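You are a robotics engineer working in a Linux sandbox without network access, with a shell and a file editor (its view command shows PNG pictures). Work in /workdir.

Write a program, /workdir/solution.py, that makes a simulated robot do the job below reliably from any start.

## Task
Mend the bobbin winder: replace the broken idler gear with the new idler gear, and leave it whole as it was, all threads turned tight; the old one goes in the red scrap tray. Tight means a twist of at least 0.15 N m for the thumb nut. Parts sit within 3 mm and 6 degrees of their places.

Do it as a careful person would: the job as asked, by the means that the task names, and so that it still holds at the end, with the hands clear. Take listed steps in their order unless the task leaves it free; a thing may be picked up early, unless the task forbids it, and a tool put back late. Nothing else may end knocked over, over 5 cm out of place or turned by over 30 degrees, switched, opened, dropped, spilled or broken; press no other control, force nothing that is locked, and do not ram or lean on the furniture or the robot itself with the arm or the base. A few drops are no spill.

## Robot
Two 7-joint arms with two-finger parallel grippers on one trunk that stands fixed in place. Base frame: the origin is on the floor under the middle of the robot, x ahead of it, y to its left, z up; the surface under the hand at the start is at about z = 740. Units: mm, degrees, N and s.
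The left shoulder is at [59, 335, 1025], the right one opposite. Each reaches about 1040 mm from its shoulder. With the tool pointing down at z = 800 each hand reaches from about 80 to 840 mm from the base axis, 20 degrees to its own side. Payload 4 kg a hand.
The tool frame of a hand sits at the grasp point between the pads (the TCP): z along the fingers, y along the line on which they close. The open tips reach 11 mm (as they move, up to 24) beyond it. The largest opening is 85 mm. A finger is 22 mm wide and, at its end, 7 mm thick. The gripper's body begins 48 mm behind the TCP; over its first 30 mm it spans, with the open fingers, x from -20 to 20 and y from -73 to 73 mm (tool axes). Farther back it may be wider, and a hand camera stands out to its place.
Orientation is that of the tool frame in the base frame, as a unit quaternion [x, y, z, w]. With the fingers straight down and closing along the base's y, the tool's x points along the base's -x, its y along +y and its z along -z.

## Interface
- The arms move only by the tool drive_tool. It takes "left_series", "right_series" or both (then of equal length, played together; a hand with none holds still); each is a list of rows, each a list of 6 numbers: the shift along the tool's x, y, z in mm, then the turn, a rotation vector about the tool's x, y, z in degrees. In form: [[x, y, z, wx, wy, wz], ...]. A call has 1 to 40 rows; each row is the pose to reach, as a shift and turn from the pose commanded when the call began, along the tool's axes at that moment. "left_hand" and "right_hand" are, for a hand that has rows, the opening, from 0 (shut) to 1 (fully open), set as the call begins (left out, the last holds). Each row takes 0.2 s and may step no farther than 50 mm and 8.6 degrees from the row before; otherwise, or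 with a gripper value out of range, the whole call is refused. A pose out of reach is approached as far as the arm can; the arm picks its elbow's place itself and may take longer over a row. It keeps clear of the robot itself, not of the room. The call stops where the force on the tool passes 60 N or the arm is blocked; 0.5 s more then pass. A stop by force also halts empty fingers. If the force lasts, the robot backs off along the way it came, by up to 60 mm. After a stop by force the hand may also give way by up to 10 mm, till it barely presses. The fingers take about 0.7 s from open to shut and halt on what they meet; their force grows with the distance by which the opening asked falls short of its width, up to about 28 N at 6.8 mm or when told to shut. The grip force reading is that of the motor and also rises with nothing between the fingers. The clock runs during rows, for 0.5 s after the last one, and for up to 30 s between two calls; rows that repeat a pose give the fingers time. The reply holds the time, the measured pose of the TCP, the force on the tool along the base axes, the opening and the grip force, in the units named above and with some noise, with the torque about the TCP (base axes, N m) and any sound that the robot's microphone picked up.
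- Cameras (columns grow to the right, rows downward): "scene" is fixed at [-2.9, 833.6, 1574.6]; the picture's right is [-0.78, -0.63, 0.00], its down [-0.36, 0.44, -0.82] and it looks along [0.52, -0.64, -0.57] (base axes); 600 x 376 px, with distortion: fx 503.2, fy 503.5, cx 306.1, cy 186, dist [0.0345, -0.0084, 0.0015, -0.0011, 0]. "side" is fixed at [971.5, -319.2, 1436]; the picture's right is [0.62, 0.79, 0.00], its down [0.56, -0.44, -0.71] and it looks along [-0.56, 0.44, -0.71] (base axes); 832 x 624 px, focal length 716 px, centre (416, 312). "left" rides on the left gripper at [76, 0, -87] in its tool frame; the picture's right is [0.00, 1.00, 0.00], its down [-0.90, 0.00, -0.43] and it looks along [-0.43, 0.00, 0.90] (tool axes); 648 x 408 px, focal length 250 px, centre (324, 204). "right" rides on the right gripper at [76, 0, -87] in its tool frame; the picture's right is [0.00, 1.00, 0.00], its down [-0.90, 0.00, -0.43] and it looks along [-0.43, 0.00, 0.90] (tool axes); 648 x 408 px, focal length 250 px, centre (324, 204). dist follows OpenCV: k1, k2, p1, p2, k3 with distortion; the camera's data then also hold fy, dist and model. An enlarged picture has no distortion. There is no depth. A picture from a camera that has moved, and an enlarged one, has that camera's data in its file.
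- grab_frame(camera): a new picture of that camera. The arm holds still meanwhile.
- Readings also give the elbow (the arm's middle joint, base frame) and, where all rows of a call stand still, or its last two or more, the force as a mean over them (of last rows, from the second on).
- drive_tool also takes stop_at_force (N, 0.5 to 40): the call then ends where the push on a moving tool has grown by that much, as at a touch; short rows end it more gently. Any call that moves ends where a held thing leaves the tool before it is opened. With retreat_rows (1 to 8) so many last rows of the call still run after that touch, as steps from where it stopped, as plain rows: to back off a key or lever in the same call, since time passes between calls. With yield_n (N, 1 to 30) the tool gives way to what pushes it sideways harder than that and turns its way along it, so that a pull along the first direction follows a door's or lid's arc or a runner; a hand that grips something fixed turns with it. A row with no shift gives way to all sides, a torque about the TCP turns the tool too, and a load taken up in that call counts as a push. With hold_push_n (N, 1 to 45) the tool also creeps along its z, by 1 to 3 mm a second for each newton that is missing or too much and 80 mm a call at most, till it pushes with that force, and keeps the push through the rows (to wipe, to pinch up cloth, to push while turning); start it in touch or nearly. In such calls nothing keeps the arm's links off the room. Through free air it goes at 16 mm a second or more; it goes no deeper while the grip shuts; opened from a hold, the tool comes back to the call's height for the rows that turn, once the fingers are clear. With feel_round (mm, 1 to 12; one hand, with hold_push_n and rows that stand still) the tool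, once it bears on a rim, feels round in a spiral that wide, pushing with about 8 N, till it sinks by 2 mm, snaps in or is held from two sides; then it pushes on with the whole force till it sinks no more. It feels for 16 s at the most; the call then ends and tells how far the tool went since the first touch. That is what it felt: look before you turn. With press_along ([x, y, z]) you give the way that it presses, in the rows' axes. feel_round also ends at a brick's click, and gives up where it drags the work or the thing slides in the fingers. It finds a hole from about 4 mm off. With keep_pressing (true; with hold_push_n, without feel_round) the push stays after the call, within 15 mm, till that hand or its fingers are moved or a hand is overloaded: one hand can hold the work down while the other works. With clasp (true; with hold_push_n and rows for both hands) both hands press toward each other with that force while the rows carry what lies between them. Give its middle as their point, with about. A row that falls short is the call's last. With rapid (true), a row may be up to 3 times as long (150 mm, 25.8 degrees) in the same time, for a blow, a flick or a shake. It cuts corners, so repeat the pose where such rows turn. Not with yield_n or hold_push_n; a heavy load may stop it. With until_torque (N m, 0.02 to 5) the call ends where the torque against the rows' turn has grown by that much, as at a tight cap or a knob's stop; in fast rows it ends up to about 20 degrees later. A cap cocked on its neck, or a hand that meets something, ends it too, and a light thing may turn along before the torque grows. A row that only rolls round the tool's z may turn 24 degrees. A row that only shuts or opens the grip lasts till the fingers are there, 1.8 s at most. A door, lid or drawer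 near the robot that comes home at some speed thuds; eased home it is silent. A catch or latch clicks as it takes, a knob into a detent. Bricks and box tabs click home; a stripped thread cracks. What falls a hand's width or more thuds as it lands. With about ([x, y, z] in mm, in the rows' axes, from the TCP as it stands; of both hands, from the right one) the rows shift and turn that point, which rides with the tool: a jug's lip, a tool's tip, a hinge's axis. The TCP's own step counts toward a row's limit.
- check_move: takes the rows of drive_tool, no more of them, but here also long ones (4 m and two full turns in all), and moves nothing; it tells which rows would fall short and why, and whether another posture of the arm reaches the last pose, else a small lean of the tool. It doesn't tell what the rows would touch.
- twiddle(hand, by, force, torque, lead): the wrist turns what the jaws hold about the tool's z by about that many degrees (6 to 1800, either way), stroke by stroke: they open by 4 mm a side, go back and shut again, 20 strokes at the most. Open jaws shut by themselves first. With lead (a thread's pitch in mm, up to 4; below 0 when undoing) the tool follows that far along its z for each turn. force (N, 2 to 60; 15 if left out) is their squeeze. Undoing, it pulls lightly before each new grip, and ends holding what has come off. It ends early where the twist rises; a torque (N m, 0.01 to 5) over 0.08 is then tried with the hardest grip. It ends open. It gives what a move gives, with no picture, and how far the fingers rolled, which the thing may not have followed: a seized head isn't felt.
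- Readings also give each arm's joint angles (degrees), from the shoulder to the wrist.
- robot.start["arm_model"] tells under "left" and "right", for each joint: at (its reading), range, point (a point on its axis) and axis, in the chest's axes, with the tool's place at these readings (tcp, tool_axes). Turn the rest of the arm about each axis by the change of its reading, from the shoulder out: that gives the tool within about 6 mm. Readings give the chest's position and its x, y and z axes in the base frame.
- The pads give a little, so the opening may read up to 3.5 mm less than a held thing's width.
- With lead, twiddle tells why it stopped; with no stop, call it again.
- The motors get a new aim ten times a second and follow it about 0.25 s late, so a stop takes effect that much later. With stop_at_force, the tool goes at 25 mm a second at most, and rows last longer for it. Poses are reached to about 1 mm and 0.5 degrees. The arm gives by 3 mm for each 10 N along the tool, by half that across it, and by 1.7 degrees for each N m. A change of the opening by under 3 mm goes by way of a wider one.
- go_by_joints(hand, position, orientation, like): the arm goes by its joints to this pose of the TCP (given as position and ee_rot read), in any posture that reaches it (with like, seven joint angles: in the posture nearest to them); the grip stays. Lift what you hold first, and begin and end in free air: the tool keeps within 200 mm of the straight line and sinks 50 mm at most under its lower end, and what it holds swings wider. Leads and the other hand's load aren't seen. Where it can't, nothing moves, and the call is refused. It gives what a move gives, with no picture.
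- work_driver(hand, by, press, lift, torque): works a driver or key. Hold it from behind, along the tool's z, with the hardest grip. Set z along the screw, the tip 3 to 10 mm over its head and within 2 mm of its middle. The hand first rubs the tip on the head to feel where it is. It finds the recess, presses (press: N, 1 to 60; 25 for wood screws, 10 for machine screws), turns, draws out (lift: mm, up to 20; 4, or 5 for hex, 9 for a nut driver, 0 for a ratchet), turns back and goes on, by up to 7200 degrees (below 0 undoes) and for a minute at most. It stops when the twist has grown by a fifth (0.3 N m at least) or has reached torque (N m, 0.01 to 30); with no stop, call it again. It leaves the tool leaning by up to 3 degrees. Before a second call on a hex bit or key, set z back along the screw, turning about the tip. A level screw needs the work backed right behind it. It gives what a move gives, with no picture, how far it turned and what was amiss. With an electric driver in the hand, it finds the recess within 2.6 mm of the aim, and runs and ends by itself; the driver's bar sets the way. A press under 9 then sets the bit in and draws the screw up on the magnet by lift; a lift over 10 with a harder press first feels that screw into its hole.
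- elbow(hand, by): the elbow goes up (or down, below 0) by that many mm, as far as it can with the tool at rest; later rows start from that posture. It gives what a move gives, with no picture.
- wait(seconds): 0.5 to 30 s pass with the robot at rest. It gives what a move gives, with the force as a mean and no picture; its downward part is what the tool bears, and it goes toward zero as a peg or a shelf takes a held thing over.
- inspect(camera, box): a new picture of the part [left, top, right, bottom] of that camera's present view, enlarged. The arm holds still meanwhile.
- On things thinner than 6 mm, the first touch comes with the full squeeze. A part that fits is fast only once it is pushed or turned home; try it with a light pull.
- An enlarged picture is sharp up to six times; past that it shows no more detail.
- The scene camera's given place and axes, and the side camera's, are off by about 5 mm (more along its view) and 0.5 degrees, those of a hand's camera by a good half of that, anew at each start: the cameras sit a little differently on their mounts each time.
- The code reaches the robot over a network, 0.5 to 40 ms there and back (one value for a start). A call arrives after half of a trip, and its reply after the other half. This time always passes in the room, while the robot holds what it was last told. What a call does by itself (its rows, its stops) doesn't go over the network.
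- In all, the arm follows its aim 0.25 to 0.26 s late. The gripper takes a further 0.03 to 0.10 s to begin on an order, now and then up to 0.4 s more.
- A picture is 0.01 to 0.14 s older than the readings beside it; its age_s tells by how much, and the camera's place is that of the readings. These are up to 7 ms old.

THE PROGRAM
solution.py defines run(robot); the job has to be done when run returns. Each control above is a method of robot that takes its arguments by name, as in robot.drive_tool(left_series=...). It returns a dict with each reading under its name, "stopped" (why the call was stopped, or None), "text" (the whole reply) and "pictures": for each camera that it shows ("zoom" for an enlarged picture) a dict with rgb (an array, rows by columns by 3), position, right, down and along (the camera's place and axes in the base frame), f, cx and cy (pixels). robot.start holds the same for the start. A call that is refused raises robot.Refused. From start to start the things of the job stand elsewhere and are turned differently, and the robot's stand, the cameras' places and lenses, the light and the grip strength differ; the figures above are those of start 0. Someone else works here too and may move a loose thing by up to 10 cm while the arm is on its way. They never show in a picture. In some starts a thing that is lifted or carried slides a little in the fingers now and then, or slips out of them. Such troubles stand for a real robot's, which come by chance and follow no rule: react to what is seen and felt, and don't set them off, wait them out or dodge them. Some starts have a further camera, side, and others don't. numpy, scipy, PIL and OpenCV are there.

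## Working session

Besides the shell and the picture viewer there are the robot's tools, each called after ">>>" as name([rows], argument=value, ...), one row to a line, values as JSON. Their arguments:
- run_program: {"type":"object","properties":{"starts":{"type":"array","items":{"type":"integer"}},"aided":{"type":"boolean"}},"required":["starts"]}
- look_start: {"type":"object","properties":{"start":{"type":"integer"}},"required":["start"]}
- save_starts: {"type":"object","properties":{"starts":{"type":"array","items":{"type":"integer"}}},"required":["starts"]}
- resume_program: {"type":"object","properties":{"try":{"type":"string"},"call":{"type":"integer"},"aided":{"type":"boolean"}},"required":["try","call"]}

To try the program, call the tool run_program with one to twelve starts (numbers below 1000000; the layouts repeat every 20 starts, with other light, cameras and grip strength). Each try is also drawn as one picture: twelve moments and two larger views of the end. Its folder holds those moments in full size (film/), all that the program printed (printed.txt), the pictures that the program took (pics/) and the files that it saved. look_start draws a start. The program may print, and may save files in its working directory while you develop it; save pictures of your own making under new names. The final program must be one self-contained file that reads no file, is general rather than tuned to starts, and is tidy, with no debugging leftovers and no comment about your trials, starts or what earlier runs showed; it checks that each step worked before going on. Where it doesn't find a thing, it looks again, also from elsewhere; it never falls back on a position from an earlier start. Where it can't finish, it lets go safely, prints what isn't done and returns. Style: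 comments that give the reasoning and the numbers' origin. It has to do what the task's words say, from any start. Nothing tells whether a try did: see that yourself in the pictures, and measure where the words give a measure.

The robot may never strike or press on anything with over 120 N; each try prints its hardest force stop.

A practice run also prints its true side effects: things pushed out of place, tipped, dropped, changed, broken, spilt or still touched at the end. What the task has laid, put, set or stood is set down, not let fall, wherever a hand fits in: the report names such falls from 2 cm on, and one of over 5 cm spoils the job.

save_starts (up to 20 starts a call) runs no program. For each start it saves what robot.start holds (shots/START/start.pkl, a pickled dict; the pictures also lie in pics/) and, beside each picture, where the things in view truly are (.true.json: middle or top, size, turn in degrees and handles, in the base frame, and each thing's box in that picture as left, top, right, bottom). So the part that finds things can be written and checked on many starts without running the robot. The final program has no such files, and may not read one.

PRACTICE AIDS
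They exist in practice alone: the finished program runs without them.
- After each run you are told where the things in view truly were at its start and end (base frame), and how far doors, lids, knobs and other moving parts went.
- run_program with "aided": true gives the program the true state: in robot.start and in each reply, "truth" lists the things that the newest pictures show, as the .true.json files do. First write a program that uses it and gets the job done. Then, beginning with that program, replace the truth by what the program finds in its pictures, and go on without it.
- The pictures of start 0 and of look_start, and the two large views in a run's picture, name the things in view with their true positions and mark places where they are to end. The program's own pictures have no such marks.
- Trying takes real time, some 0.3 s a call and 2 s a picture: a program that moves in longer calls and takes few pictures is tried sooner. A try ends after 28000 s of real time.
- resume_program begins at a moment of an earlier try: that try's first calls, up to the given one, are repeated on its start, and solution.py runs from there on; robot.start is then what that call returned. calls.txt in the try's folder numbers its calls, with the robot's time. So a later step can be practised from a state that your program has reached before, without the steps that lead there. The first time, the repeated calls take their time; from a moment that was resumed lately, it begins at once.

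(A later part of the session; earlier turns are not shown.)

```bash
cd /workdir; python3 -c "
import pickle, json, glob
for i in range(20):
    s=pickle.load(open(f'shots/{i}/start.pkl','rb'))
    print('---',i, list(s['pictures']), s['left_position'], s['left_ee_rot'], s['right_position'], s['right_ee_rot'], s['chest position'], s['chest axes'][0])
    seen={}
    for f in glob.glob(f'shots/{i}/pics/*.true.json'):
        for t in json.load(open(f))['things']:
            seen[(t['name'],tuple(t.get('centre',t.get('top'))))]=t
    for k,t in sorted(seen.items()):
        print('   ',k,t['size'],t['yaw'],t.get('foot_top_z'))
"
```

```text
--- 0 ['scene', 'right', 'left', 'side'] [486.6, 242.3, 1012.8] [0.0, 1.0, 0.0, 0.0] [446.4, -110.3, 1048.3] [0.0, 1.0, 0.0, 0.0] [-0.1, 0.2, 1024.9] [1.0, 0.0004, 0.0]
    ('bobbin winder bed', (549.0, 115.0, 773.0)) [190.0, 96.0, 66.0] -105.0 [740.0, 806.0]
    ('bobbin winder leaflet', (782.0, 143.0, 873.0)) [420.0, 193.0, 265.0] -86.0 [740.0, 1005.0]
    ('bridge plate', (549.0, 116.0, 790.0)) [176.0, 26.0, 8.0] -105.0 [786.0, 794.0]
    ('broken idler gear', (545.0, 103.0, 773.0)) [41.0, 41.0, 22.0] -105.0 [762.0, 784.0]
    ('crank', (542.0, 153.0, 820.0)) [22.0, 55.0, 47.0] -105.0 [796.0, 843.0]
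    ('drive gear', (558.0, 149.0, 784.0)) [53.0, 53.0, 44.0] -105.0 [762.0, 805.0]
    ('idler gear', (410.0, 50.0, 751.0)) [41.0, 41.0, 22.0] -7.0 [740.0, 762.0]
    ('red scrap tray', (585.0, -157.0, 744.0)) [100.0, 80.0] 100.0 None
    ('scrap tray', (585.0, -157.0, 748.0)) [110.0, 90.0, 16.0] -80.0 [740.0, 756.0]
    ('spares dish', (533.0, 362.0, 748.0)) [110.0, 90.0, 16.0] -101.0 [740.0, 756.0]
    ('spindle gear', (537.0, 74.0, 787.0)) [17.0, 17.0, 50.0] -105.0 [762.0, 812.0]
    ('thumb nut', (529.0, 43.0, 802.0)) [24.0, 24.0, 16.0] -105.0 [794.0, 810.0]
    ('thumb nut', (569.0, 189.0, 802.0)) [24.0, 24.0, 16.0] -105.0 [794.0, 810.0]
--- 1 ['scene', 'right', 'left', 'side'] [487.6, 239.7, 1029.3] [0.0, 1.0, 0.0, 0.0] [518.5, -162.1, 1004.7] [0.0, 1.0, 0.0, 0.0] [0.1, 0.0, 1024.8] [1.0, 0.0, 0.0]
    ('bobbin winder bed', (464.0, 72.0, 773.0)) [190.0, 96.0, 66.0] -61.0 [740.0, 806.0]
    ('bobbin winder leaflet', (693.0, 111.0, 873.0)) [420.0, 193.0, 265.0] -90.0 [740.0, 1005.0]
    ('bridge plate', (463.0, 73.0, 790.0)) [176.0, 26.0, 8.0] -61.0 [786.0, 794.0]
    ('broken idler gear', (470.0, 60.0, 773.0)) [41.0, 41.0, 22.0] -61.0 [762.0, 784.0]
    ('crank', (432.0, 94.0, 820.0)) [22.0, 55.0, 47.0] -61.0 [796.0, 843.0]
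    ('drive gear', (447.0, 102.0, 784.0)) [53.0, 53.0, 44.0] -61.0 [762.0, 805.0]
    ('idler gear', (308.0, 206.0, 751.0)) [41.0, 41.0, 22.0] -27.0 [740.0, 762.0]
    ('red scrap tray', (487.0, -193.0, 744.0)) [100.0, 80.0] 81.0 None
    ('scrap tray', (487.0, -193.0, 748.0)) [110.0, 90.0, 16.0] -99.0 [740.0, 756.0]
    ('spares dish', (410.0, 311.0, 748.0)) [110.0, 90.0, 16.0] -101.0 [740.0, 756.0]
    ('spindle gear', (484.0, 34.0, 787.0)) [17.0, 17.0, 50.0] -61.0 [762.0, 812.0]
    ('thumb nut', (427.0, 139.0, 802.0)) [24.0, 24.0, 16.0] -61.0 [794.0, 810.0]
    ('thumb nut', (500.0, 6.0, 802.0)) [24.0, 24.0, 16.0] -61.0 [794.0, 810.0]
--- 2 ['scene', 'right', 'left', 'side'] [475.3, 263.3, 1012.1] [0.0, 1.0, 0.0, 0.0] [498.9, -215.2, 1041.3] [0.0, 1.0, 0.0, 0.0] [0.1, 0.0, 1024.7] [1.0, 0.0004, 0.0]
    ('bobbin winder bed', (388.0, 82.0, 773.0)) [190.0, 96.0, 66.0] -108.0 [740.0, 806.0]
    ('bobbin winder leaflet', (719.0, 152.0, 873.0)) [420.0, 193.0, 265.0] -94.0 [740.0, 1005.0]
    ('bridge plate', (389.0, 83.0, 790.0)) [176.0, 26.0, 8.0] -108.0 [786.0, 794.0]
    ('broken idler gear', (384.0, 69.0, 773.0)) [41.0, 41.0, 22.0] -108.0 [762.0, 784.0]
    ('crank', (384.0, 120.0, 820.0)) [22.0, 55.0, 47.0] -108.0 [796.0, 843.0]
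    ('drive gear', (399.0, 115.0, 784.0)) [53.0, 53.0, 44.0] -108.0 [762.0, 805.0]
    ('idler gear', (358.0, 296.0, 751.0)) [41.0, 41.0, 22.0] 100.0 [740.0, 762.0]
    ('red scrap tray', (534.0, -111.0, 744.0)) [100.0, 80.0] 96.0 None
    ('scrap tray', (534.0, -111.0, 748.0)) [110.0, 90.0, 16.0] -84.0 [740.0, 756.0]
    ('spares dish', (472.0, 371.0, 748.0)) [110.0, 90.0, 16.0] -103.0 [740.0, 756.0]
    ('spindle gear', (375.0, 41.0, 787.0)) [17.0, 17.0, 50.0] -108.0 [762.0, 812.0]
    ('thumb nut', (365.0, 10.0, 802.0)) [24.0, 24.0, 16.0] -108.0 [794.0, 810.0]
    ('thumb nut', (413.0, 155.0, 802.0)) [24.0, 24.0, 16.0] -108.0 [794.0, 810.0]
--- 3 ['scene', 'right', 'left', 'side'] [465.5, 280.3, 1025.7] [-0.001, 1.0, 0.0, 0.0] [525.5, -137.0, 999.3] [-0.001, 1.0, 0.001, 0.0] [0.1, -0.2, 1024.7] [1.0, 0.0004, 0.0]
    ('bobbin winder bed', (466.0, 69.0, 773.0)) [190.0, 96.0, 66.0] -97.0 [740.0, 806.0]
    ('bobbin winder leaflet', (703.0, 58.0, 873.0)) [420.0, 193.0, 265.0] -81.0 [740.0, 1005.0]
    ('bridge plate', (466.0, 70.0, 790.0)) [176.0, 26.0, 8.0] -97.0 [786.0, 794.0]
    ('broken idler gear', (464.0, 56.0, 773.0)) [41.0, 41.0, 22.0] -97.0 [762.0, 784.0]
    ('crank', (454.0, 106.0, 820.0)) [22.0, 55.0, 47.0] -97.0 [796.0, 843.0]
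    ('drive gear', (470.0, 103.0, 784.0)) [53.0, 53.0, 44.0] -97.0 [762.0, 805.0]
    ('idler gear', (508.0, 242.0, 751.0)) [41.0, 41.0, 22.0] 124.0 [740.0, 762.0]
    ('red scrap tray', (420.0, -96.0, 744.0)) [100.0, 80.0] -2.0 None
    ('scrap tray', (420.0, -96.0, 748.0)) [110.0, 90.0, 16.0] 178.0 [740.0, 756.0]
    ('spares dish', (387.0, 311.0, 748.0)) [110.0, 90.0, 16.0] -92.0 [740.0, 756.0]
    ('spindle gear', (460.0, 26.0, 787.0)) [17.0, 17.0, 50.0] -97.0 [762.0, 812.0]
    ('thumb nut', (457.0, -6.0, 802.0)) [24.0, 24.0, 16.0] -97.0 [794.0, 810.0]
    ('thumb nut', (475.0, 145.0, 802.0)) [24.0, 24.0, 16.0] -97.0 [794.0, 810.0]
--- 4 ['scene', 'right', 'left', 'side'] [401.4, 224.5, 1091.7] [-0.001, 1.0, 0.0, 0.001] [525.6, -138.1, 1019.4] [-0.001, 1.0, 0.001, 0.0] [0.1, -0.1, 1024.8] [1.0, 0.0004, 0.0]
    ('bobbin winder bed', (350.0, 113.0, 773.0)) [190.0, 96.0, 66.0] -142.0 [740.0, 806.0]
    ('bobbin winder leaflet', (680.0, 180.0, 873.0)) [420.0, 193.0, 265.0] -95.0 [740.0, 1005.0]
    ('bridge plate', (351.0, 114.0, 790.0)) [176.0, 26.0, 8.0] -142.0 [786.0, 794.0]
    ('broken idler gear', (340.0, 105.0, 773.0)) [41.0, 41.0, 22.0] -142.0 [762.0, 784.0]
    ('crank', (368.0, 148.0, 820.0)) [22.0, 55.0, 47.0] -142.0 [796.0, 843.0]
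    ('drive gear', (378.0, 135.0, 784.0)) [53.0, 53.0, 44.0] -142.0 [762.0, 805.0]
    ('idler gear', (498.0, 288.0, 751.0)) [41.0, 41.0, 22.0] 85.0 [740.0, 762.0]
    ('red scrap tray', (495.0, -71.0, 744.0)) [100.0, 80.0] 101.0 None
    ('scrap tray', (495.0, -71.0, 748.0)) [110.0, 90.0, 16.0] -79.0 [740.0, 756.0]
    ('spares dish', (420.0, 419.0, 748.0)) [110.0, 90.0, 16.0] -97.0 [740.0, 756.0]
    ('spindle gear', (316.0, 87.0, 787.0)) [17.0, 17.0, 50.0] -142.0 [762.0, 812.0]
    ('thumb nut', (291.0, 67.0, 802.0)) [24.0, 24.0, 16.0] -142.0 [794.0, 810.0]
    ('thumb nut', (411.0, 160.0, 802.0)) [24.0, 24.0, 16.0] -142.0 [794.0, 810.0]
--- 5 ['scene', 'right', 'left', 'side'] [418.0, 191.6, 1084.0] [0.0, 1.0, 0.0, 0.0] [444.4, -118.1, 1066.8] [0.0, 1.0, 0.0, 0.0] [0.0, 0.4, 1024.9] [1.0, 0.0004, 0.0]
    ('bobbin winder bed', (465.0, 49.0, 773.0)) [190.0, 96.0, 66.0] -89.0 [740.0, 806.0]
    ('bridge plate', (465.0, 50.0, 790.0)) [176.0, 26.0, 8.0] -89.0 [786.0, 794.0]
    ('broken idler gear', (466.0, 36.0, 773.0)) [41.0, 41.0, 22.0] -89.0 [762.0, 784.0]
    ('crank', (448.0, 83.0, 820.0)) [22.0, 55.0, 47.0] -89.0 [796.0, 843.0]
    ('drive gear', (465.0, 84.0, 784.0)) [53.0, 53.0, 44.0] -89.0 [762.0, 805.0]
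    ('idler gear', (641.0, 188.0, 751.0)) [41.0, 41.0, 22.0] -17.0 [740.0, 762.0]
    ('red scrap tray', (613.0, 46.0, 744.0)) [100.0, 80.0] -85.0 None
    ('scrap tray', (613.0, 46.0, 748.0)) [110.0, 90.0, 16.0] 95.0 [740.0, 756.0]
    ('spares dish', (541.0, 269.0, 748.0)) [110.0, 90.0, 16.0] -97.0 [740.0, 756.0]
    ('spindle gear', (466.0, 6.0, 787.0)) [17.0, 17.0, 50.0] -89.0 [762.0, 812.0]
    ('thumb nut', (464.0, 126.0, 802.0)) [24.0, 24.0, 16.0] -89.0 [794.0, 810.0]
    ('thumb nut', (467.0, -26.0, 802.0)) [24.0, 24.0, 16.0] -89.0 [794.0, 810.0]
--- 6 ['scene', 'right', 'left', 'side'] [492.8, 228.7, 989.2] [0.0, 1.0, 0.0, 0.0] [434.8, -149.5, 1085.6] [0.0, 1.0, 0.0, 0.0] [0.1, 0.1, 1024.8] [1.0, 0.0, 0.0]
    ('bobbin winder bed', (446.0, 79.0, 773.0)) [190.0, 96.0, 66.0] -92.0 [740.0, 806.0]
    ('bobbin winder leaflet', (749.0, 97.0, 873.0)) [420.0, 193.0, 265.0] -83.0 [740.0, 1005.0]
    ('bridge plate', (446.0, 80.0, 790.0)) [176.0, 26.0, 8.0] -92.0 [786.0, 794.0]
    ('broken idler gear', (446.0, 66.0, 773.0)) [41.0, 41.0, 22.0] -92.0 [762.0, 784.0]
    ('crank', (431.0, 114.0, 820.0)) [22.0, 55.0, 47.0] -92.0 [796.0, 843.0]
    ('drive gear', (447.0, 114.0, 784.0)) [53.0, 53.0, 44.0] -92.0 [762.0, 805.0]
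    ('idler gear', (450.0, 221.0, 751.0)) [41.0, 41.0, 22.0] -2.0 [740.0, 762.0]
    ('red scrap tray', (553.0, -162.0, 744.0)) [100.0, 80.0] 78.0 None
    ('scrap tray', (553.0, -162.0, 748.0)) [110.0, 90.0, 16.0] -102.0 [740.0, 756.0]
    ('spares dish', (470.0, 320.0, 748.0)) [110.0, 90.0, 16.0] -97.0 [740.0, 756.0]
    ('spindle gear', (444.0, 36.0, 787.0)) [17.0, 17.0, 50.0] -92.0 [762.0, 812.0]
    ('thumb nut', (443.0, 4.0, 802.0)) [24.0, 24.0, 16.0] -92.0 [794.0, 810.0]
    ('thumb nut', (449.0, 156.0, 802.0)) [24.0, 24.0, 16.0] -92.0 [794.0, 810.0]
--- 7 ['scene', 'right', 'left', 'side'] [504.7, 371.9, 1026.0] [0.0, 1.0, 0.0, 0.0] [375.5, -21.3, 1080.0] [0.0, 1.0, 0.0, 0.0] [0.2, -0.1, 1024.8] [1.0, 0.0, 0.0]
    ('bobbin winder bed', (551.0, 208.0, 773.0)) [190.0, 96.0, 66.0] -124.0 [740.0, 806.0]
    ('bobbin winder leaflet', (786.0, 203.0, 873.0)) [420.0, 193.0, 265.0] -94.0 [740.0, 1005.0]
    ('bridge plate', (551.0, 209.0, 790.0)) [176.0, 26.0, 8.0] -124.0 [786.0, 794.0]
    ('broken idler gear', (543.0, 197.0, 773.0)) [41.0, 41.0, 22.0] -124.0 [762.0, 784.0]
    ('crank', (557.0, 247.0, 820.0)) [22.0, 55.0, 47.0] -124.0 [796.0, 843.0]
    ('drive gear', (571.0, 237.0, 784.0)) [53.0, 53.0, 44.0] -124.0 [762.0, 805.0]
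    ('idler gear', (622.0, 442.0, 751.0)) [41.0, 41.0, 22.0] 154.0 [740.0, 762.0]
    ('red scrap tray', (596.0, -107.0, 744.0)) [100.0, 80.0] 109.0 None
    ('scrap tray', (596.0, -107.0, 748.0)) [110.0, 90.0, 16.0] -71.0 [740.0, 756.0]
    ('spares dish', (497.0, 410.0, 748.0)) [110.0, 90.0, 16.0] -90.0 [740.0, 756.0]
    ('spindle gear', (526.0, 173.0, 787.0)) [17.0, 17.0, 50.0] -124.0 [762.0, 812.0]
    ('thumb nut', (508.0, 146.0, 802.0)) [24.0, 24.0, 16.0] -124.0 [794.0, 810.0]
    ('thumb nut', (594.0, 272.0, 802.0)) [24.0, 24.0, 16.0] -124.0 [794.0, 810.0]
--- 8 ['scene', 'right', 'left', 'side'] [493.7, 226.8, 1033.7] [-0.001, 1.0, 0.0, 0.0] [464.7, -282.2, 1059.0] [0.0, 1.0, 0.0, 0.0] [0.1, -0.1, 1024.8] [1.0, 0.0004, 0.0]
    ('bobbin winder bed', (501.0, 20.0, 773.0)) [190.0, 96.0, 66.0] -123.0 [740.0, 806.0]
    ('bobbin winder leaflet', (786.0, 76.0, 873.0)) [420.0, 193.0, 265.0] -89.0 [740.0, 1005.0]
    ('bridge plate', (502.0, 20.0, 790.0)) [176.0, 26.0, 8.0] -123.0 [786.0, 794.0]
    ('broken idler gear', (494.0, 9.0, 773.0)) [41.0, 41.0, 22.0] -123.0 [762.0, 784.0]
    ('crank', (506.0, 58.0, 820.0)) [22.0, 55.0, 47.0] -123.0 [796.0, 843.0]
    ('drive gear', (520.0, 49.0, 784.0)) [53.0, 53.0, 44.0] -123.0 [762.0, 805.0]
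    ('idler gear', (369.0, 205.0, 751.0)) [41.0, 41.0, 22.0] -162.0 [740.0, 762.0]
    ('red scrap tray', (596.0, -177.0, 744.0)) [100.0, 80.0] 74.0 None
    ('scrap tray', (596.0, -177.0, 748.0)) [110.0, 90.0, 16.0] -106.0 [740.0, 756.0]
    ('spares dish', (531.0, 321.0, 748.0)) [110.0, 90.0, 16.0] -72.0 [740.0, 756.0]
    ('spindle gear', (478.0, -17.0, 787.0)) [17.0, 17.0, 50.0] -123.0 [762.0, 812.0]
    ('thumb nut', (460.0, -43.0, 802.0)) [24.0, 24.0, 16.0] -123.0 [794.0, 810.0]
    ('thumb nut', (543.0, 84.0, 802.0)) [24.0, 24.0, 16.0] -123.0 [794.0, 810.0]
--- 9 ['scene', 'right', 'left', 'side'] [451.2, 88.9, 1040.6] [0.0, 1.0, 0.0, 0.0] [539.2, -320.4, 989.8] [0.0, 1.0, 0.0, 0.001] [-0.1, 0.0, 1024.7] [1.0, 0.0004, 0.0]
    ('bobbin winder bed', (492.0, -26.0, 773.0)) [190.0, 96.0, 66.0] -54.0 [740.0, 806.0]
    ('bobbin winder leaflet', (742.0, 27.0, 873.0)) [420.0, 193.0, 265.0] -80.0 [740.0, 1005.0]
    ('bridge plate', (491.0, -25.0, 790.0)) [176.0, 26.0, 8.0] -54.0 [786.0, 794.0]
    ('broken idler gear', (499.0, -36.0, 773.0)) [41.0, 41.0, 22.0] -54.0 [762.0, 784.0]
    ('crank', (458.0, -7.0, 820.0)) [22.0, 55.0, 47.0] -54.0 [796.0, 843.0]
    ('drive gear', (471.0, 2.0, 784.0)) [53.0, 53.0, 44.0] -54.0 [762.0, 805.0]
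    ('idler gear', (536.0, 161.0, 751.0)) [41.0, 41.0, 22.0] -62.0 [740.0, 762.0]
    ('red scrap tray', (538.0, -233.0, 744.0)) [100.0, 80.0] 93.0 None
    ('scrap tray', (538.0, -233.0, 748.0)) [110.0, 90.0, 16.0] -87.0 [740.0, 756.0]
    ('spares dish', (482.0, 277.0, 748.0)) [110.0, 90.0, 16.0] -62.0 [740.0, 756.0]
    ('spindle gear', (517.0, -61.0, 787.0)) [17.0, 17.0, 50.0] -54.0 [762.0, 812.0]
    ('thumb nut', (447.0, 37.0, 802.0)) [24.0, 24.0, 16.0] -54.0 [794.0, 810.0]
    ('thumb nut', (536.0, -87.0, 802.0)) [24.0, 24.0, 16.0] -54.0 [794.0, 810.0]
--- 10 ['scene', 'right', 'left', 'side'] [459.1, 291.1, 1039.9] [-0.001, 1.0, 0.0, 0.0] [442.7, -124.0, 1067.2] [0.0, 1.0, 0.0, 0.0] [-0.1, 0.1, 1024.7] [1.0, 0.0004, 0.0]
    ('bobbin winder bed', (459.0, 139.0, 773.0)) [190.0, 96.0, 66.0] -91.0 [740.0, 806.0]
    ('bobbin winder leaflet', (689.0, 166.0, 873.0)) [420.0, 193.0, 265.0] -84.0 [740.0, 1005.0]
    ('bridge plate', (459.0, 140.0, 790.0)) [176.0, 26.0, 8.0] -91.0 [786.0, 794.0]
    ('broken idler gear', (459.0, 126.0, 773.0)) [41.0, 41.0, 22.0] -91.0 [762.0, 784.0]
    ('crank', (443.0, 175.0, 820.0)) [22.0, 55.0, 47.0] -91.0 [796.0, 843.0]
    ('drive gear', (460.0, 174.0, 784.0)) [53.0, 53.0, 44.0] -91.0 [762.0, 805.0]
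    ('idler gear', (478.0, 299.0, 751.0)) [41.0, 41.0, 22.0] 107.0 [740.0, 762.0]
    ('red scrap tray', (476.0, -54.0, 744.0)) [100.0, 80.0] 76.0 None
    ('scrap tray', (476.0, -54.0, 748.0)) [110.0, 90.0, 16.0] -104.0 [740.0, 756.0]
    ('spares dish', (417.0, 420.0, 748.0)) [110.0, 90.0, 16.0] -89.0 [740.0, 756.0]
    ('spindle gear', (458.0, 96.0, 787.0)) [17.0, 17.0, 50.0] -91.0 [762.0, 812.0]
    ('thumb nut', (458.0, 64.0, 802.0)) [24.0, 24.0, 16.0] -91.0 [794.0, 810.0]
    ('thumb nut', (461.0, 216.0, 802.0)) [24.0, 24.0, 16.0] -91.0 [794.0, 810.0]
--- 11 ['scene', 'right', 'left', 'side'] [533.6, 268.3, 1003.3] [-0.001, 1.0, 0.0, 0.001] [506.8, -196.5, 1025.7] [0.0, 1.0, 0.0, 0.0] [-0.0, -0.1, 1024.9] [1.0, 0.0004, 0.0]
    ('bobbin winder bed', (659.0, 59.0, 773.0)) [190.0, 96.0, 66.0] -102.0 [740.0, 806.0]
    ('bobbin winder leaflet', (852.0, 60.0, 873.0)) [420.0, 193.0, 265.0] -92.0 [740.0, 1005.0]
    ('bridge plate', (659.0, 60.0, 790.0)) [176.0, 26.0, 8.0] -102.0 [786.0, 794.0]
    ('broken idler gear', (656.0, 47.0, 773.0)) [41.0, 41.0, 22.0] -102.0 [762.0, 784.0]
    ('crank', (649.0, 97.0, 820.0)) [22.0, 55.0, 47.0] -102.0 [796.0, 843.0]
    ('drive gear', (666.0, 94.0, 784.0)) [53.0, 53.0, 44.0] -102.0 [762.0, 805.0]
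    ('idler gear', (508.0, 85.0, 751.0)) [41.0, 41.0, 22.0] 151.0 [740.0, 762.0]
    ('red scrap tray', (447.0, -92.0, 744.0)) [100.0, 80.0] -42.0 None
    ('scrap tray', (447.0, -92.0, 748.0)) [110.0, 90.0, 16.0] 138.0 [740.0, 756.0]
    ('spares dish', (583.0, 279.0, 748.0)) [110.0, 90.0, 16.0] -72.0 [740.0, 756.0]
    ('spindle gear', (650.0, 17.0, 787.0)) [17.0, 17.0, 50.0] -102.0 [762.0, 812.0]
    ('thumb nut', (643.0, -14.0, 802.0)) [24.0, 24.0, 16.0] -102.0 [794.0, 810.0]
    ('thumb nut', (674.0, 135.0, 802.0)) [24.0, 24.0, 16.0] -102.0 [794.0, 810.0]
--- 12 ['scene', 'right', 'left', 'side'] [503.8, 286.1, 998.1] [-0.001, 1.0, 0.0, 0.001] [523.1, -146.5, 1026.4] [-0.001, 1.0, 0.002, 0.0] [-0.1, -0.1, 1024.6] [1.0, 0.0004, 0.0]
    ('bobbin winder bed', (364.0, 108.0, 773.0)) [190.0, 96.0, 66.0] -55.0 [740.0, 806.0]
    ('bobbin winder leaflet', (690.0, 189.0, 873.0)) [420.0, 193.0, 265.0] -98.0 [740.0, 1005.0]
    ('bridge plate', (363.0, 109.0, 790.0)) [176.0, 26.0, 8.0] -55.0 [786.0, 794.0]
    ('broken idler gear', (371.0, 97.0, 773.0)) [41.0, 41.0, 22.0] -55.0 [762.0, 784.0]
    ('crank', (330.0, 127.0, 820.0)) [22.0, 55.0, 47.0] -55.0 [796.0, 843.0]
    ('drive gear', (344.0, 137.0, 784.0)) [53.0, 53.0, 44.0] -55.0 [762.0, 805.0]
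    ('idler gear', (367.0, 509.0, 751.0)) [41.0, 41.0, 22.0] 64.0 [740.0, 762.0]
    ('red scrap tray', (476.0, -74.0, 744.0)) [100.0, 80.0] 89.0 None
    ('scrap tray', (476.0, -74.0, 748.0)) [110.0, 90.0, 16.0] -91.0 [740.0, 756.0]
    ('spares dish', (397.0, 410.0, 748.0)) [110.0, 90.0, 16.0] -90.0 [740.0, 756.0]
    ('spindle gear', (388.0, 73.0, 787.0)) [17.0, 17.0, 50.0] -55.0 [762.0, 812.0]
    ('thumb nut', (320.0, 171.0, 802.0)) [24.0, 24.0, 16.0] -55.0 [794.0, 810.0]
    ('thumb nut', (407.0, 46.0, 802.0)) [24.0, 24.0, 16.0] -55.0 [794.0, 810.0]
--- 13 ['scene', 'right', 'left', 'side'] [422.2, 181.9, 1074.4] [0.0, 1.0, 0.0, 0.0] [506.2, -198.4, 1044.2] [0.0, 1.0, 0.0, 0.0] [0.1, 0.1, 1024.7] [1.0, 0.0, 0.0]
    ('bobbin winder bed', (459.0, 82.0, 773.0)) [190.0, 96.0, 66.0] -113.0 [740.0, 806.0]
    ('bobbin winder leaflet', (728.0, 166.0, 873.0)) [420.0, 193.0, 265.0] -85.0 [740.0, 1005.0]
    ('bridge plate', (459.0, 83.0, 790.0)) [176.0, 26.0, 8.0] -113.0 [786.0, 794.0]
    ('broken idler gear', (454.0, 70.0, 773.0)) [41.0, 41.0, 22.0] -113.0 [762.0, 784.0]
    ('crank', (457.0, 121.0, 820.0)) [22.0, 55.0, 47.0] -113.0 [796.0, 843.0]
    ('drive gear', (473.0, 114.0, 784.0)) [53.0, 53.0, 44.0] -113.0 [762.0, 805.0]
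    ('idler gear', (455.0, 251.0, 751.0)) [41.0, 41.0, 22.0] -20.0 [740.0, 762.0]
    ('red scrap tray', (538.0, -103.0, 744.0)) [100.0, 80.0] 82.0 None
    ('scrap tray', (538.0, -103.0, 748.0)) [110.0, 90.0, 16.0] -98.0 [740.0, 756.0]
    ('spares dish', (446.0, 363.0, 748.0)) [110.0, 90.0, 16.0] -87.0 [740.0, 756.0]
    ('spindle gear', (442.0, 43.0, 787.0)) [17.0, 17.0, 50.0] -113.0 [762.0, 812.0]
    ('thumb nut', (430.0, 13.0, 802.0)) [24.0, 24.0, 16.0] -113.0 [794.0, 810.0]
    ('thumb nut', (489.0, 153.0, 802.0)) [24.0, 24.0, 16.0] -113.0 [794.0, 810.0]
--- 14 ['scene', 'right', 'left', 'side'] [538.1, 525.8, 987.2] [0.0, 1.0, 0.0, 0.0] [456.2, -54.2, 1021.0] [-0.001, 1.0, 0.0, 0.001] [-0.1, 0.1, 1024.8] [1.0, 0.0004, 0.0]
    ('bobbin winder bed', (320.0, 106.0, 773.0)) [190.0, 96.0, 66.0] -136.0 [740.0, 806.0]
    ('bobbin winder leaflet', (696.0, 185.0, 873.0)) [420.0, 193.0, 265.0] -96.0 [740.0, 1005.0]
    ('bridge plate', (321.0, 107.0, 790.0)) [176.0, 26.0, 8.0] -136.0 [786.0, 794.0]
    ('broken idler gear', (310.0, 97.0, 773.0)) [41.0, 41.0, 22.0] -136.0 [762.0, 784.0]
    ('crank', (333.0, 143.0, 820.0)) [22.0, 55.0, 47.0] -136.0 [796.0, 843.0]
    ('drive gear', (345.0, 130.0, 784.0)) [53.0, 53.0, 44.0] -136.0 [762.0, 805.0]
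    ('idler gear', (427.0, 285.0, 751.0)) [41.0, 41.0, 22.0] -57.0 [740.0, 762.0]
    ('red scrap tray', (500.0, 121.0, 744.0)) [100.0, 80.0] -9.0 None
    ('scrap tray', (500.0, 121.0, 748.0)) [110.0, 90.0, 16.0] 171.0 [740.0, 756.0]
    ('spares dish', (387.0, 418.0, 748.0)) [110.0, 90.0, 16.0] -96.0 [740.0, 756.0]
    ('spindle gear', (289.0, 76.0, 787.0)) [17.0, 17.0, 50.0] -136.0 [762.0, 812.0]
    ('thumb nut', (266.0, 54.0, 802.0)) [24.0, 24.0, 16.0] -136.0 [794.0, 810.0]
    ('thumb nut', (375.0, 160.0, 802.0)) [24.0, 24.0, 16.0] -136.0 [794.0, 810.0]
--- 15 ['scene', 'right', 'left', 'side'] [514.1, 352.2, 1018.3] [0.0, 1.0, 0.0, 0.0] [448.8, -100.5, 1066.5] [0.0, 1.0, 0.0, 0.0] [0.1, -0.0, 1024.7] [1.0, 0.0, 0.0]
    ('bobbin winder bed', (452.0, 115.0, 773.0)) [190.0, 96.0, 66.0] -42.0 [740.0, 806.0]
    ('bobbin winder leaflet', (706.0, 162.0, 873.0)) [420.0, 193.0, 265.0] -83.0 [740.0, 1005.0]
    ('bridge plate', (451.0, 115.0, 790.0)) [176.0, 26.0, 8.0] -42.0 [786.0, 794.0]
    ('broken idler gear', (461.0, 106.0, 773.0)) [41.0, 41.0, 22.0] -42.0 [762.0, 784.0]
    ('crank', (414.0, 125.0, 820.0)) [22.0, 55.0, 47.0] -42.0 [796.0, 843.0]
    ('drive gear', (426.0, 138.0, 784.0)) [53.0, 53.0, 44.0] -42.0 [762.0, 805.0]
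    ('idler gear', (266.0, 246.0, 751.0)) [41.0, 41.0, 22.0] 154.0 [740.0, 762.0]
    ('red scrap tray', (475.0, -77.0, 744.0)) [100.0, 80.0] 88.0 None
    ('scrap tray', (475.0, -77.0, 748.0)) [110.0, 90.0, 16.0] -92.0 [740.0, 756.0]
    ('spares dish', (428.0, 428.0, 748.0)) [110.0, 90.0, 16.0] -90.0 [740.0, 756.0]
    ('spindle gear', (484.0, 86.0, 787.0)) [17.0, 17.0, 50.0] -42.0 [762.0, 812.0]
    ('thumb nut', (394.0, 166.0, 802.0)) [24.0, 24.0, 16.0] -42.0 [794.0, 810.0]
    ('thumb nut', (508.0, 65.0, 802.0)) [24.0, 24.0, 16.0] -42.0 [794.0, 810.0]
--- 16 ['scene', 'right', 'left', 'side'] [526.0, 449.4, 1049.2] [0.0, 1.0, 0.0, 0.001] [373.4, -46.5, 1026.0] [0.0, 1.0, -0.001, 0.002] [-0.0, 0.0, 1024.7] [1.0, 0.0, 0.0]
    ('bobbin winder bed', (484.0, 196.0, 773.0)) [190.0, 96.0, 66.0] -98.0 [740.0, 806.0]
    ('bobbin winder leaflet', (793.0, 189.0, 873.0)) [420.0, 193.0, 265.0] -79.0 [740.0, 1005.0]
    ('bridge plate', (484.0, 197.0, 790.0)) [176.0, 26.0, 8.0] -98.0 [786.0, 794.0]
    ('broken idler gear', (482.0, 183.0, 773.0)) [41.0, 41.0, 22.0] -98.0 [762.0, 784.0]
    ('crank', (472.0, 233.0, 820.0)) [22.0, 55.0, 47.0] -98.0 [796.0, 843.0]
    ('drive gear', (489.0, 231.0, 784.0)) [53.0, 53.0, 44.0] -98.0 [762.0, 805.0]
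    ('idler gear', (478.0, 355.0, 751.0)) [41.0, 41.0, 22.0] -78.0 [740.0, 762.0]
    ('red scrap tray', (573.0, -12.0, 744.0)) [100.0, 80.0] 69.0 None
    ('scrap tray', (573.0, -12.0, 748.0)) [110.0, 90.0, 16.0] -111.0 [740.0, 756.0]
    ('spares dish', (533.0, 427.0, 748.0)) [110.0, 90.0, 16.0] -79.0 [740.0, 756.0]
    ('spindle gear', (478.0, 153.0, 787.0)) [17.0, 17.0, 50.0] -98.0 [762.0, 812.0]
    ('thumb nut', (474.0, 122.0, 802.0)) [24.0, 24.0, 16.0] -98.0 [794.0, 810.0]
    ('thumb nut', (494.0, 272.0, 802.0)) [24.0, 24.0, 16.0] -98.0 [794.0, 810.0]
--- 17 ['scene', 'right', 'left', 'side'] [482.7, 340.9, 1054.0] [0.0, 1.0, 0.0, 0.001] [444.6, -116.5, 1082.7] [0.0, 1.0, 0.0, 0.0] [0.0, -0.2, 1024.8] [1.0, 0.0, 0.0]
    ('bobbin winder bed', (495.0, 138.0, 773.0)) [190.0, 96.0, 66.0] -74.0 [740.0, 806.0]
    ('bobbin winder leaflet', (725.0, 127.0, 873.0)) [420.0, 193.0, 265.0] -89.0 [740.0, 1005.0]
    ('bridge plate', (495.0, 139.0, 790.0)) [176.0, 26.0, 8.0] -74.0 [786.0, 794.0]
    ('broken idler gear', (498.0, 125.0, 773.0)) [41.0, 41.0, 22.0] -74.0 [762.0, 784.0]
    ('crank', (469.0, 167.0, 820.0)) [22.0, 55.0, 47.0] -74.0 [796.0, 843.0]
    ('drive gear', (485.0, 171.0, 784.0)) [53.0, 53.0, 44.0] -74.0 [762.0, 805.0]
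    ('idler gear', (302.0, 144.0, 751.0)) [41.0, 41.0, 22.0] 74.0 [740.0, 762.0]
    ('red scrap tray', (542.0, -137.0, 744.0)) [100.0, 80.0] 81.0 None
    ('scrap tray', (542.0, -137.0, 748.0)) [110.0, 90.0, 16.0] -99.0 [740.0, 756.0]
    ('spares dish', (459.0, 365.0, 748.0)) [110.0, 90.0, 16.0] -85.0 [740.0, 756.0]
    ('spindle gear', (507.0, 97.0, 787.0)) [17.0, 17.0, 50.0] -74.0 [762.0, 812.0]
    ('thumb nut', (473.0, 212.0, 802.0)) [24.0, 24.0, 16.0] -74.0 [794.0, 810.0]
    ('thumb nut', (516.0, 66.0, 802.0)) [24.0, 24.0, 16.0] -74.0 [794.0, 810.0]
--- 18 ['scene', 'right', 'left', 'side'] [452.9, 78.9, 1076.1] [-0.001, 1.0, 0.0, 0.0] [436.6, -323.4, 1091.9] [0.0, 1.0, 0.0, 0.0] [-0.1, 0.0, 1024.9] [1.0, 0.0004, 0.0]
    ('bobbin winder bed', (467.0, -63.0, 773.0)) [190.0, 96.0, 66.0] -89.0 [740.0, 806.0]
    ('bobbin winder leaflet', (777.0, 69.0, 873.0)) [420.0, 193.0, 265.0] -84.0 [740.0, 1005.0]
    ('bridge plate', (467.0, -62.0, 790.0)) [176.0, 26.0, 8.0] -89.0 [786.0, 794.0]
    ('broken idler gear', (467.0, -76.0, 773.0)) [41.0, 41.0, 22.0] -89.0 [762.0, 784.0]
    ('crank', (450.0, -29.0, 820.0)) [22.0, 55.0, 47.0] -89.0 [796.0, 843.0]
    ('drive gear', (466.0, -28.0, 784.0)) [53.0, 53.0, 44.0] -89.0 [762.0, 805.0]
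    ('idler gear', (432.0, 98.0, 751.0)) [41.0, 41.0, 22.0] 0.0 [740.0, 762.0]
    ('red scrap tray', (582.0, -188.0, 744.0)) [100.0, 80.0] 92.0 None
    ('scrap tray', (582.0, -188.0, 748.0)) [110.0, 90.0, 16.0] -88.0 [740.0, 756.0]
    ('spares dish', (497.0, 310.0, 748.0)) [110.0, 90.0, 16.0] -90.0 [740.0, 756.0]
    ('spindle gear', (468.0, -106.0, 787.0)) [17.0, 17.0, 50.0] -89.0 [762.0, 812.0]
    ('thumb nut', (466.0, 14.0, 802.0)) [24.0, 24.0, 16.0] -89.0 [794.0, 810.0]
    ('thumb nut', (468.0, -138.0, 802.0)) [24.0, 24.0, 16.0] -89.0 [794.0, 810.0]
--- 19 ['scene', 'right', 'left', 'side'] [440.5, 318.8, 1084.6] [-0.001, 1.0, 0.0, 0.001] [534.2, -99.3, 1013.0] [0.0, 1.0, 0.0, 0.0] [-0.0, -0.1, 1024.9] [1.0, 0.0, 0.0]
    ('bobbin winder bed', (535.0, 119.0, 773.0)) [190.0, 96.0, 66.0] -128.0 [740.0, 806.0]
    ('bobbin winder leaflet', (800.0, 60.0, 873.0)) [420.0, 193.0, 265.0] -95.0 [740.0, 1005.0]
    ('bridge plate', (536.0, 120.0, 790.0)) [176.0, 26.0, 8.0] -128.0 [786.0, 794.0]
    ('broken idler gear', (527.0, 109.0, 773.0)) [41.0, 41.0, 22.0] -128.0 [762.0, 784.0]
    ('crank', (543.0, 157.0, 820.0)) [22.0, 55.0, 47.0] -128.0 [796.0, 843.0]
    ('drive gear', (556.0, 147.0, 784.0)) [53.0, 53.0, 44.0] -128.0 [762.0, 805.0]
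    ('idler gear', (372.0, 272.0, 751.0)) [41.0, 41.0, 22.0] 10.0 [740.0, 762.0]
    ('red scrap tray', (532.0, -81.0, 744.0)) [100.0, 80.0] -56.0 None
    ('scrap tray', (532.0, -81.0, 748.0)) [110.0, 90.0, 16.0] 124.0 [740.0, 756.0]
    ('spares dish', (504.0, 306.0, 748.0)) [110.0, 90.0, 16.0] -91.0 [740.0, 756.0]
    ('spindle gear', (509.0, 85.0, 787.0)) [17.0, 17.0, 50.0] -128.0 [762.0, 812.0]
    ('thumb nut', (489.0, 60.0, 802.0)) [24.0, 24.0, 16.0] -128.0 [794.0, 810.0]
    ('thumb nut', (582.0, 180.0, 802.0)) [24.0, 24.0, 16.0] -128.0 [794.0, 810.0]
```

```bash
cd /workdir; mkdir -p v; python3 -c "
import cv2, numpy as np
for cam in ['scene','left','right']:
  for h in range(2):
    ims=[cv2.resize(cv2.imread(f'shots/{i}/pics/000_{cam}.png'),(648,408)) for i in range(h*10,h*10+10)]
    ims+= [ims[0]*0]*2
    cv2.imwrite(f'v/{cam}{h}.jpg',np.vstack([np.hstack(ims[r*3:r*3+3]) for r in range(4)]))
"
```

```text
(no output)
```

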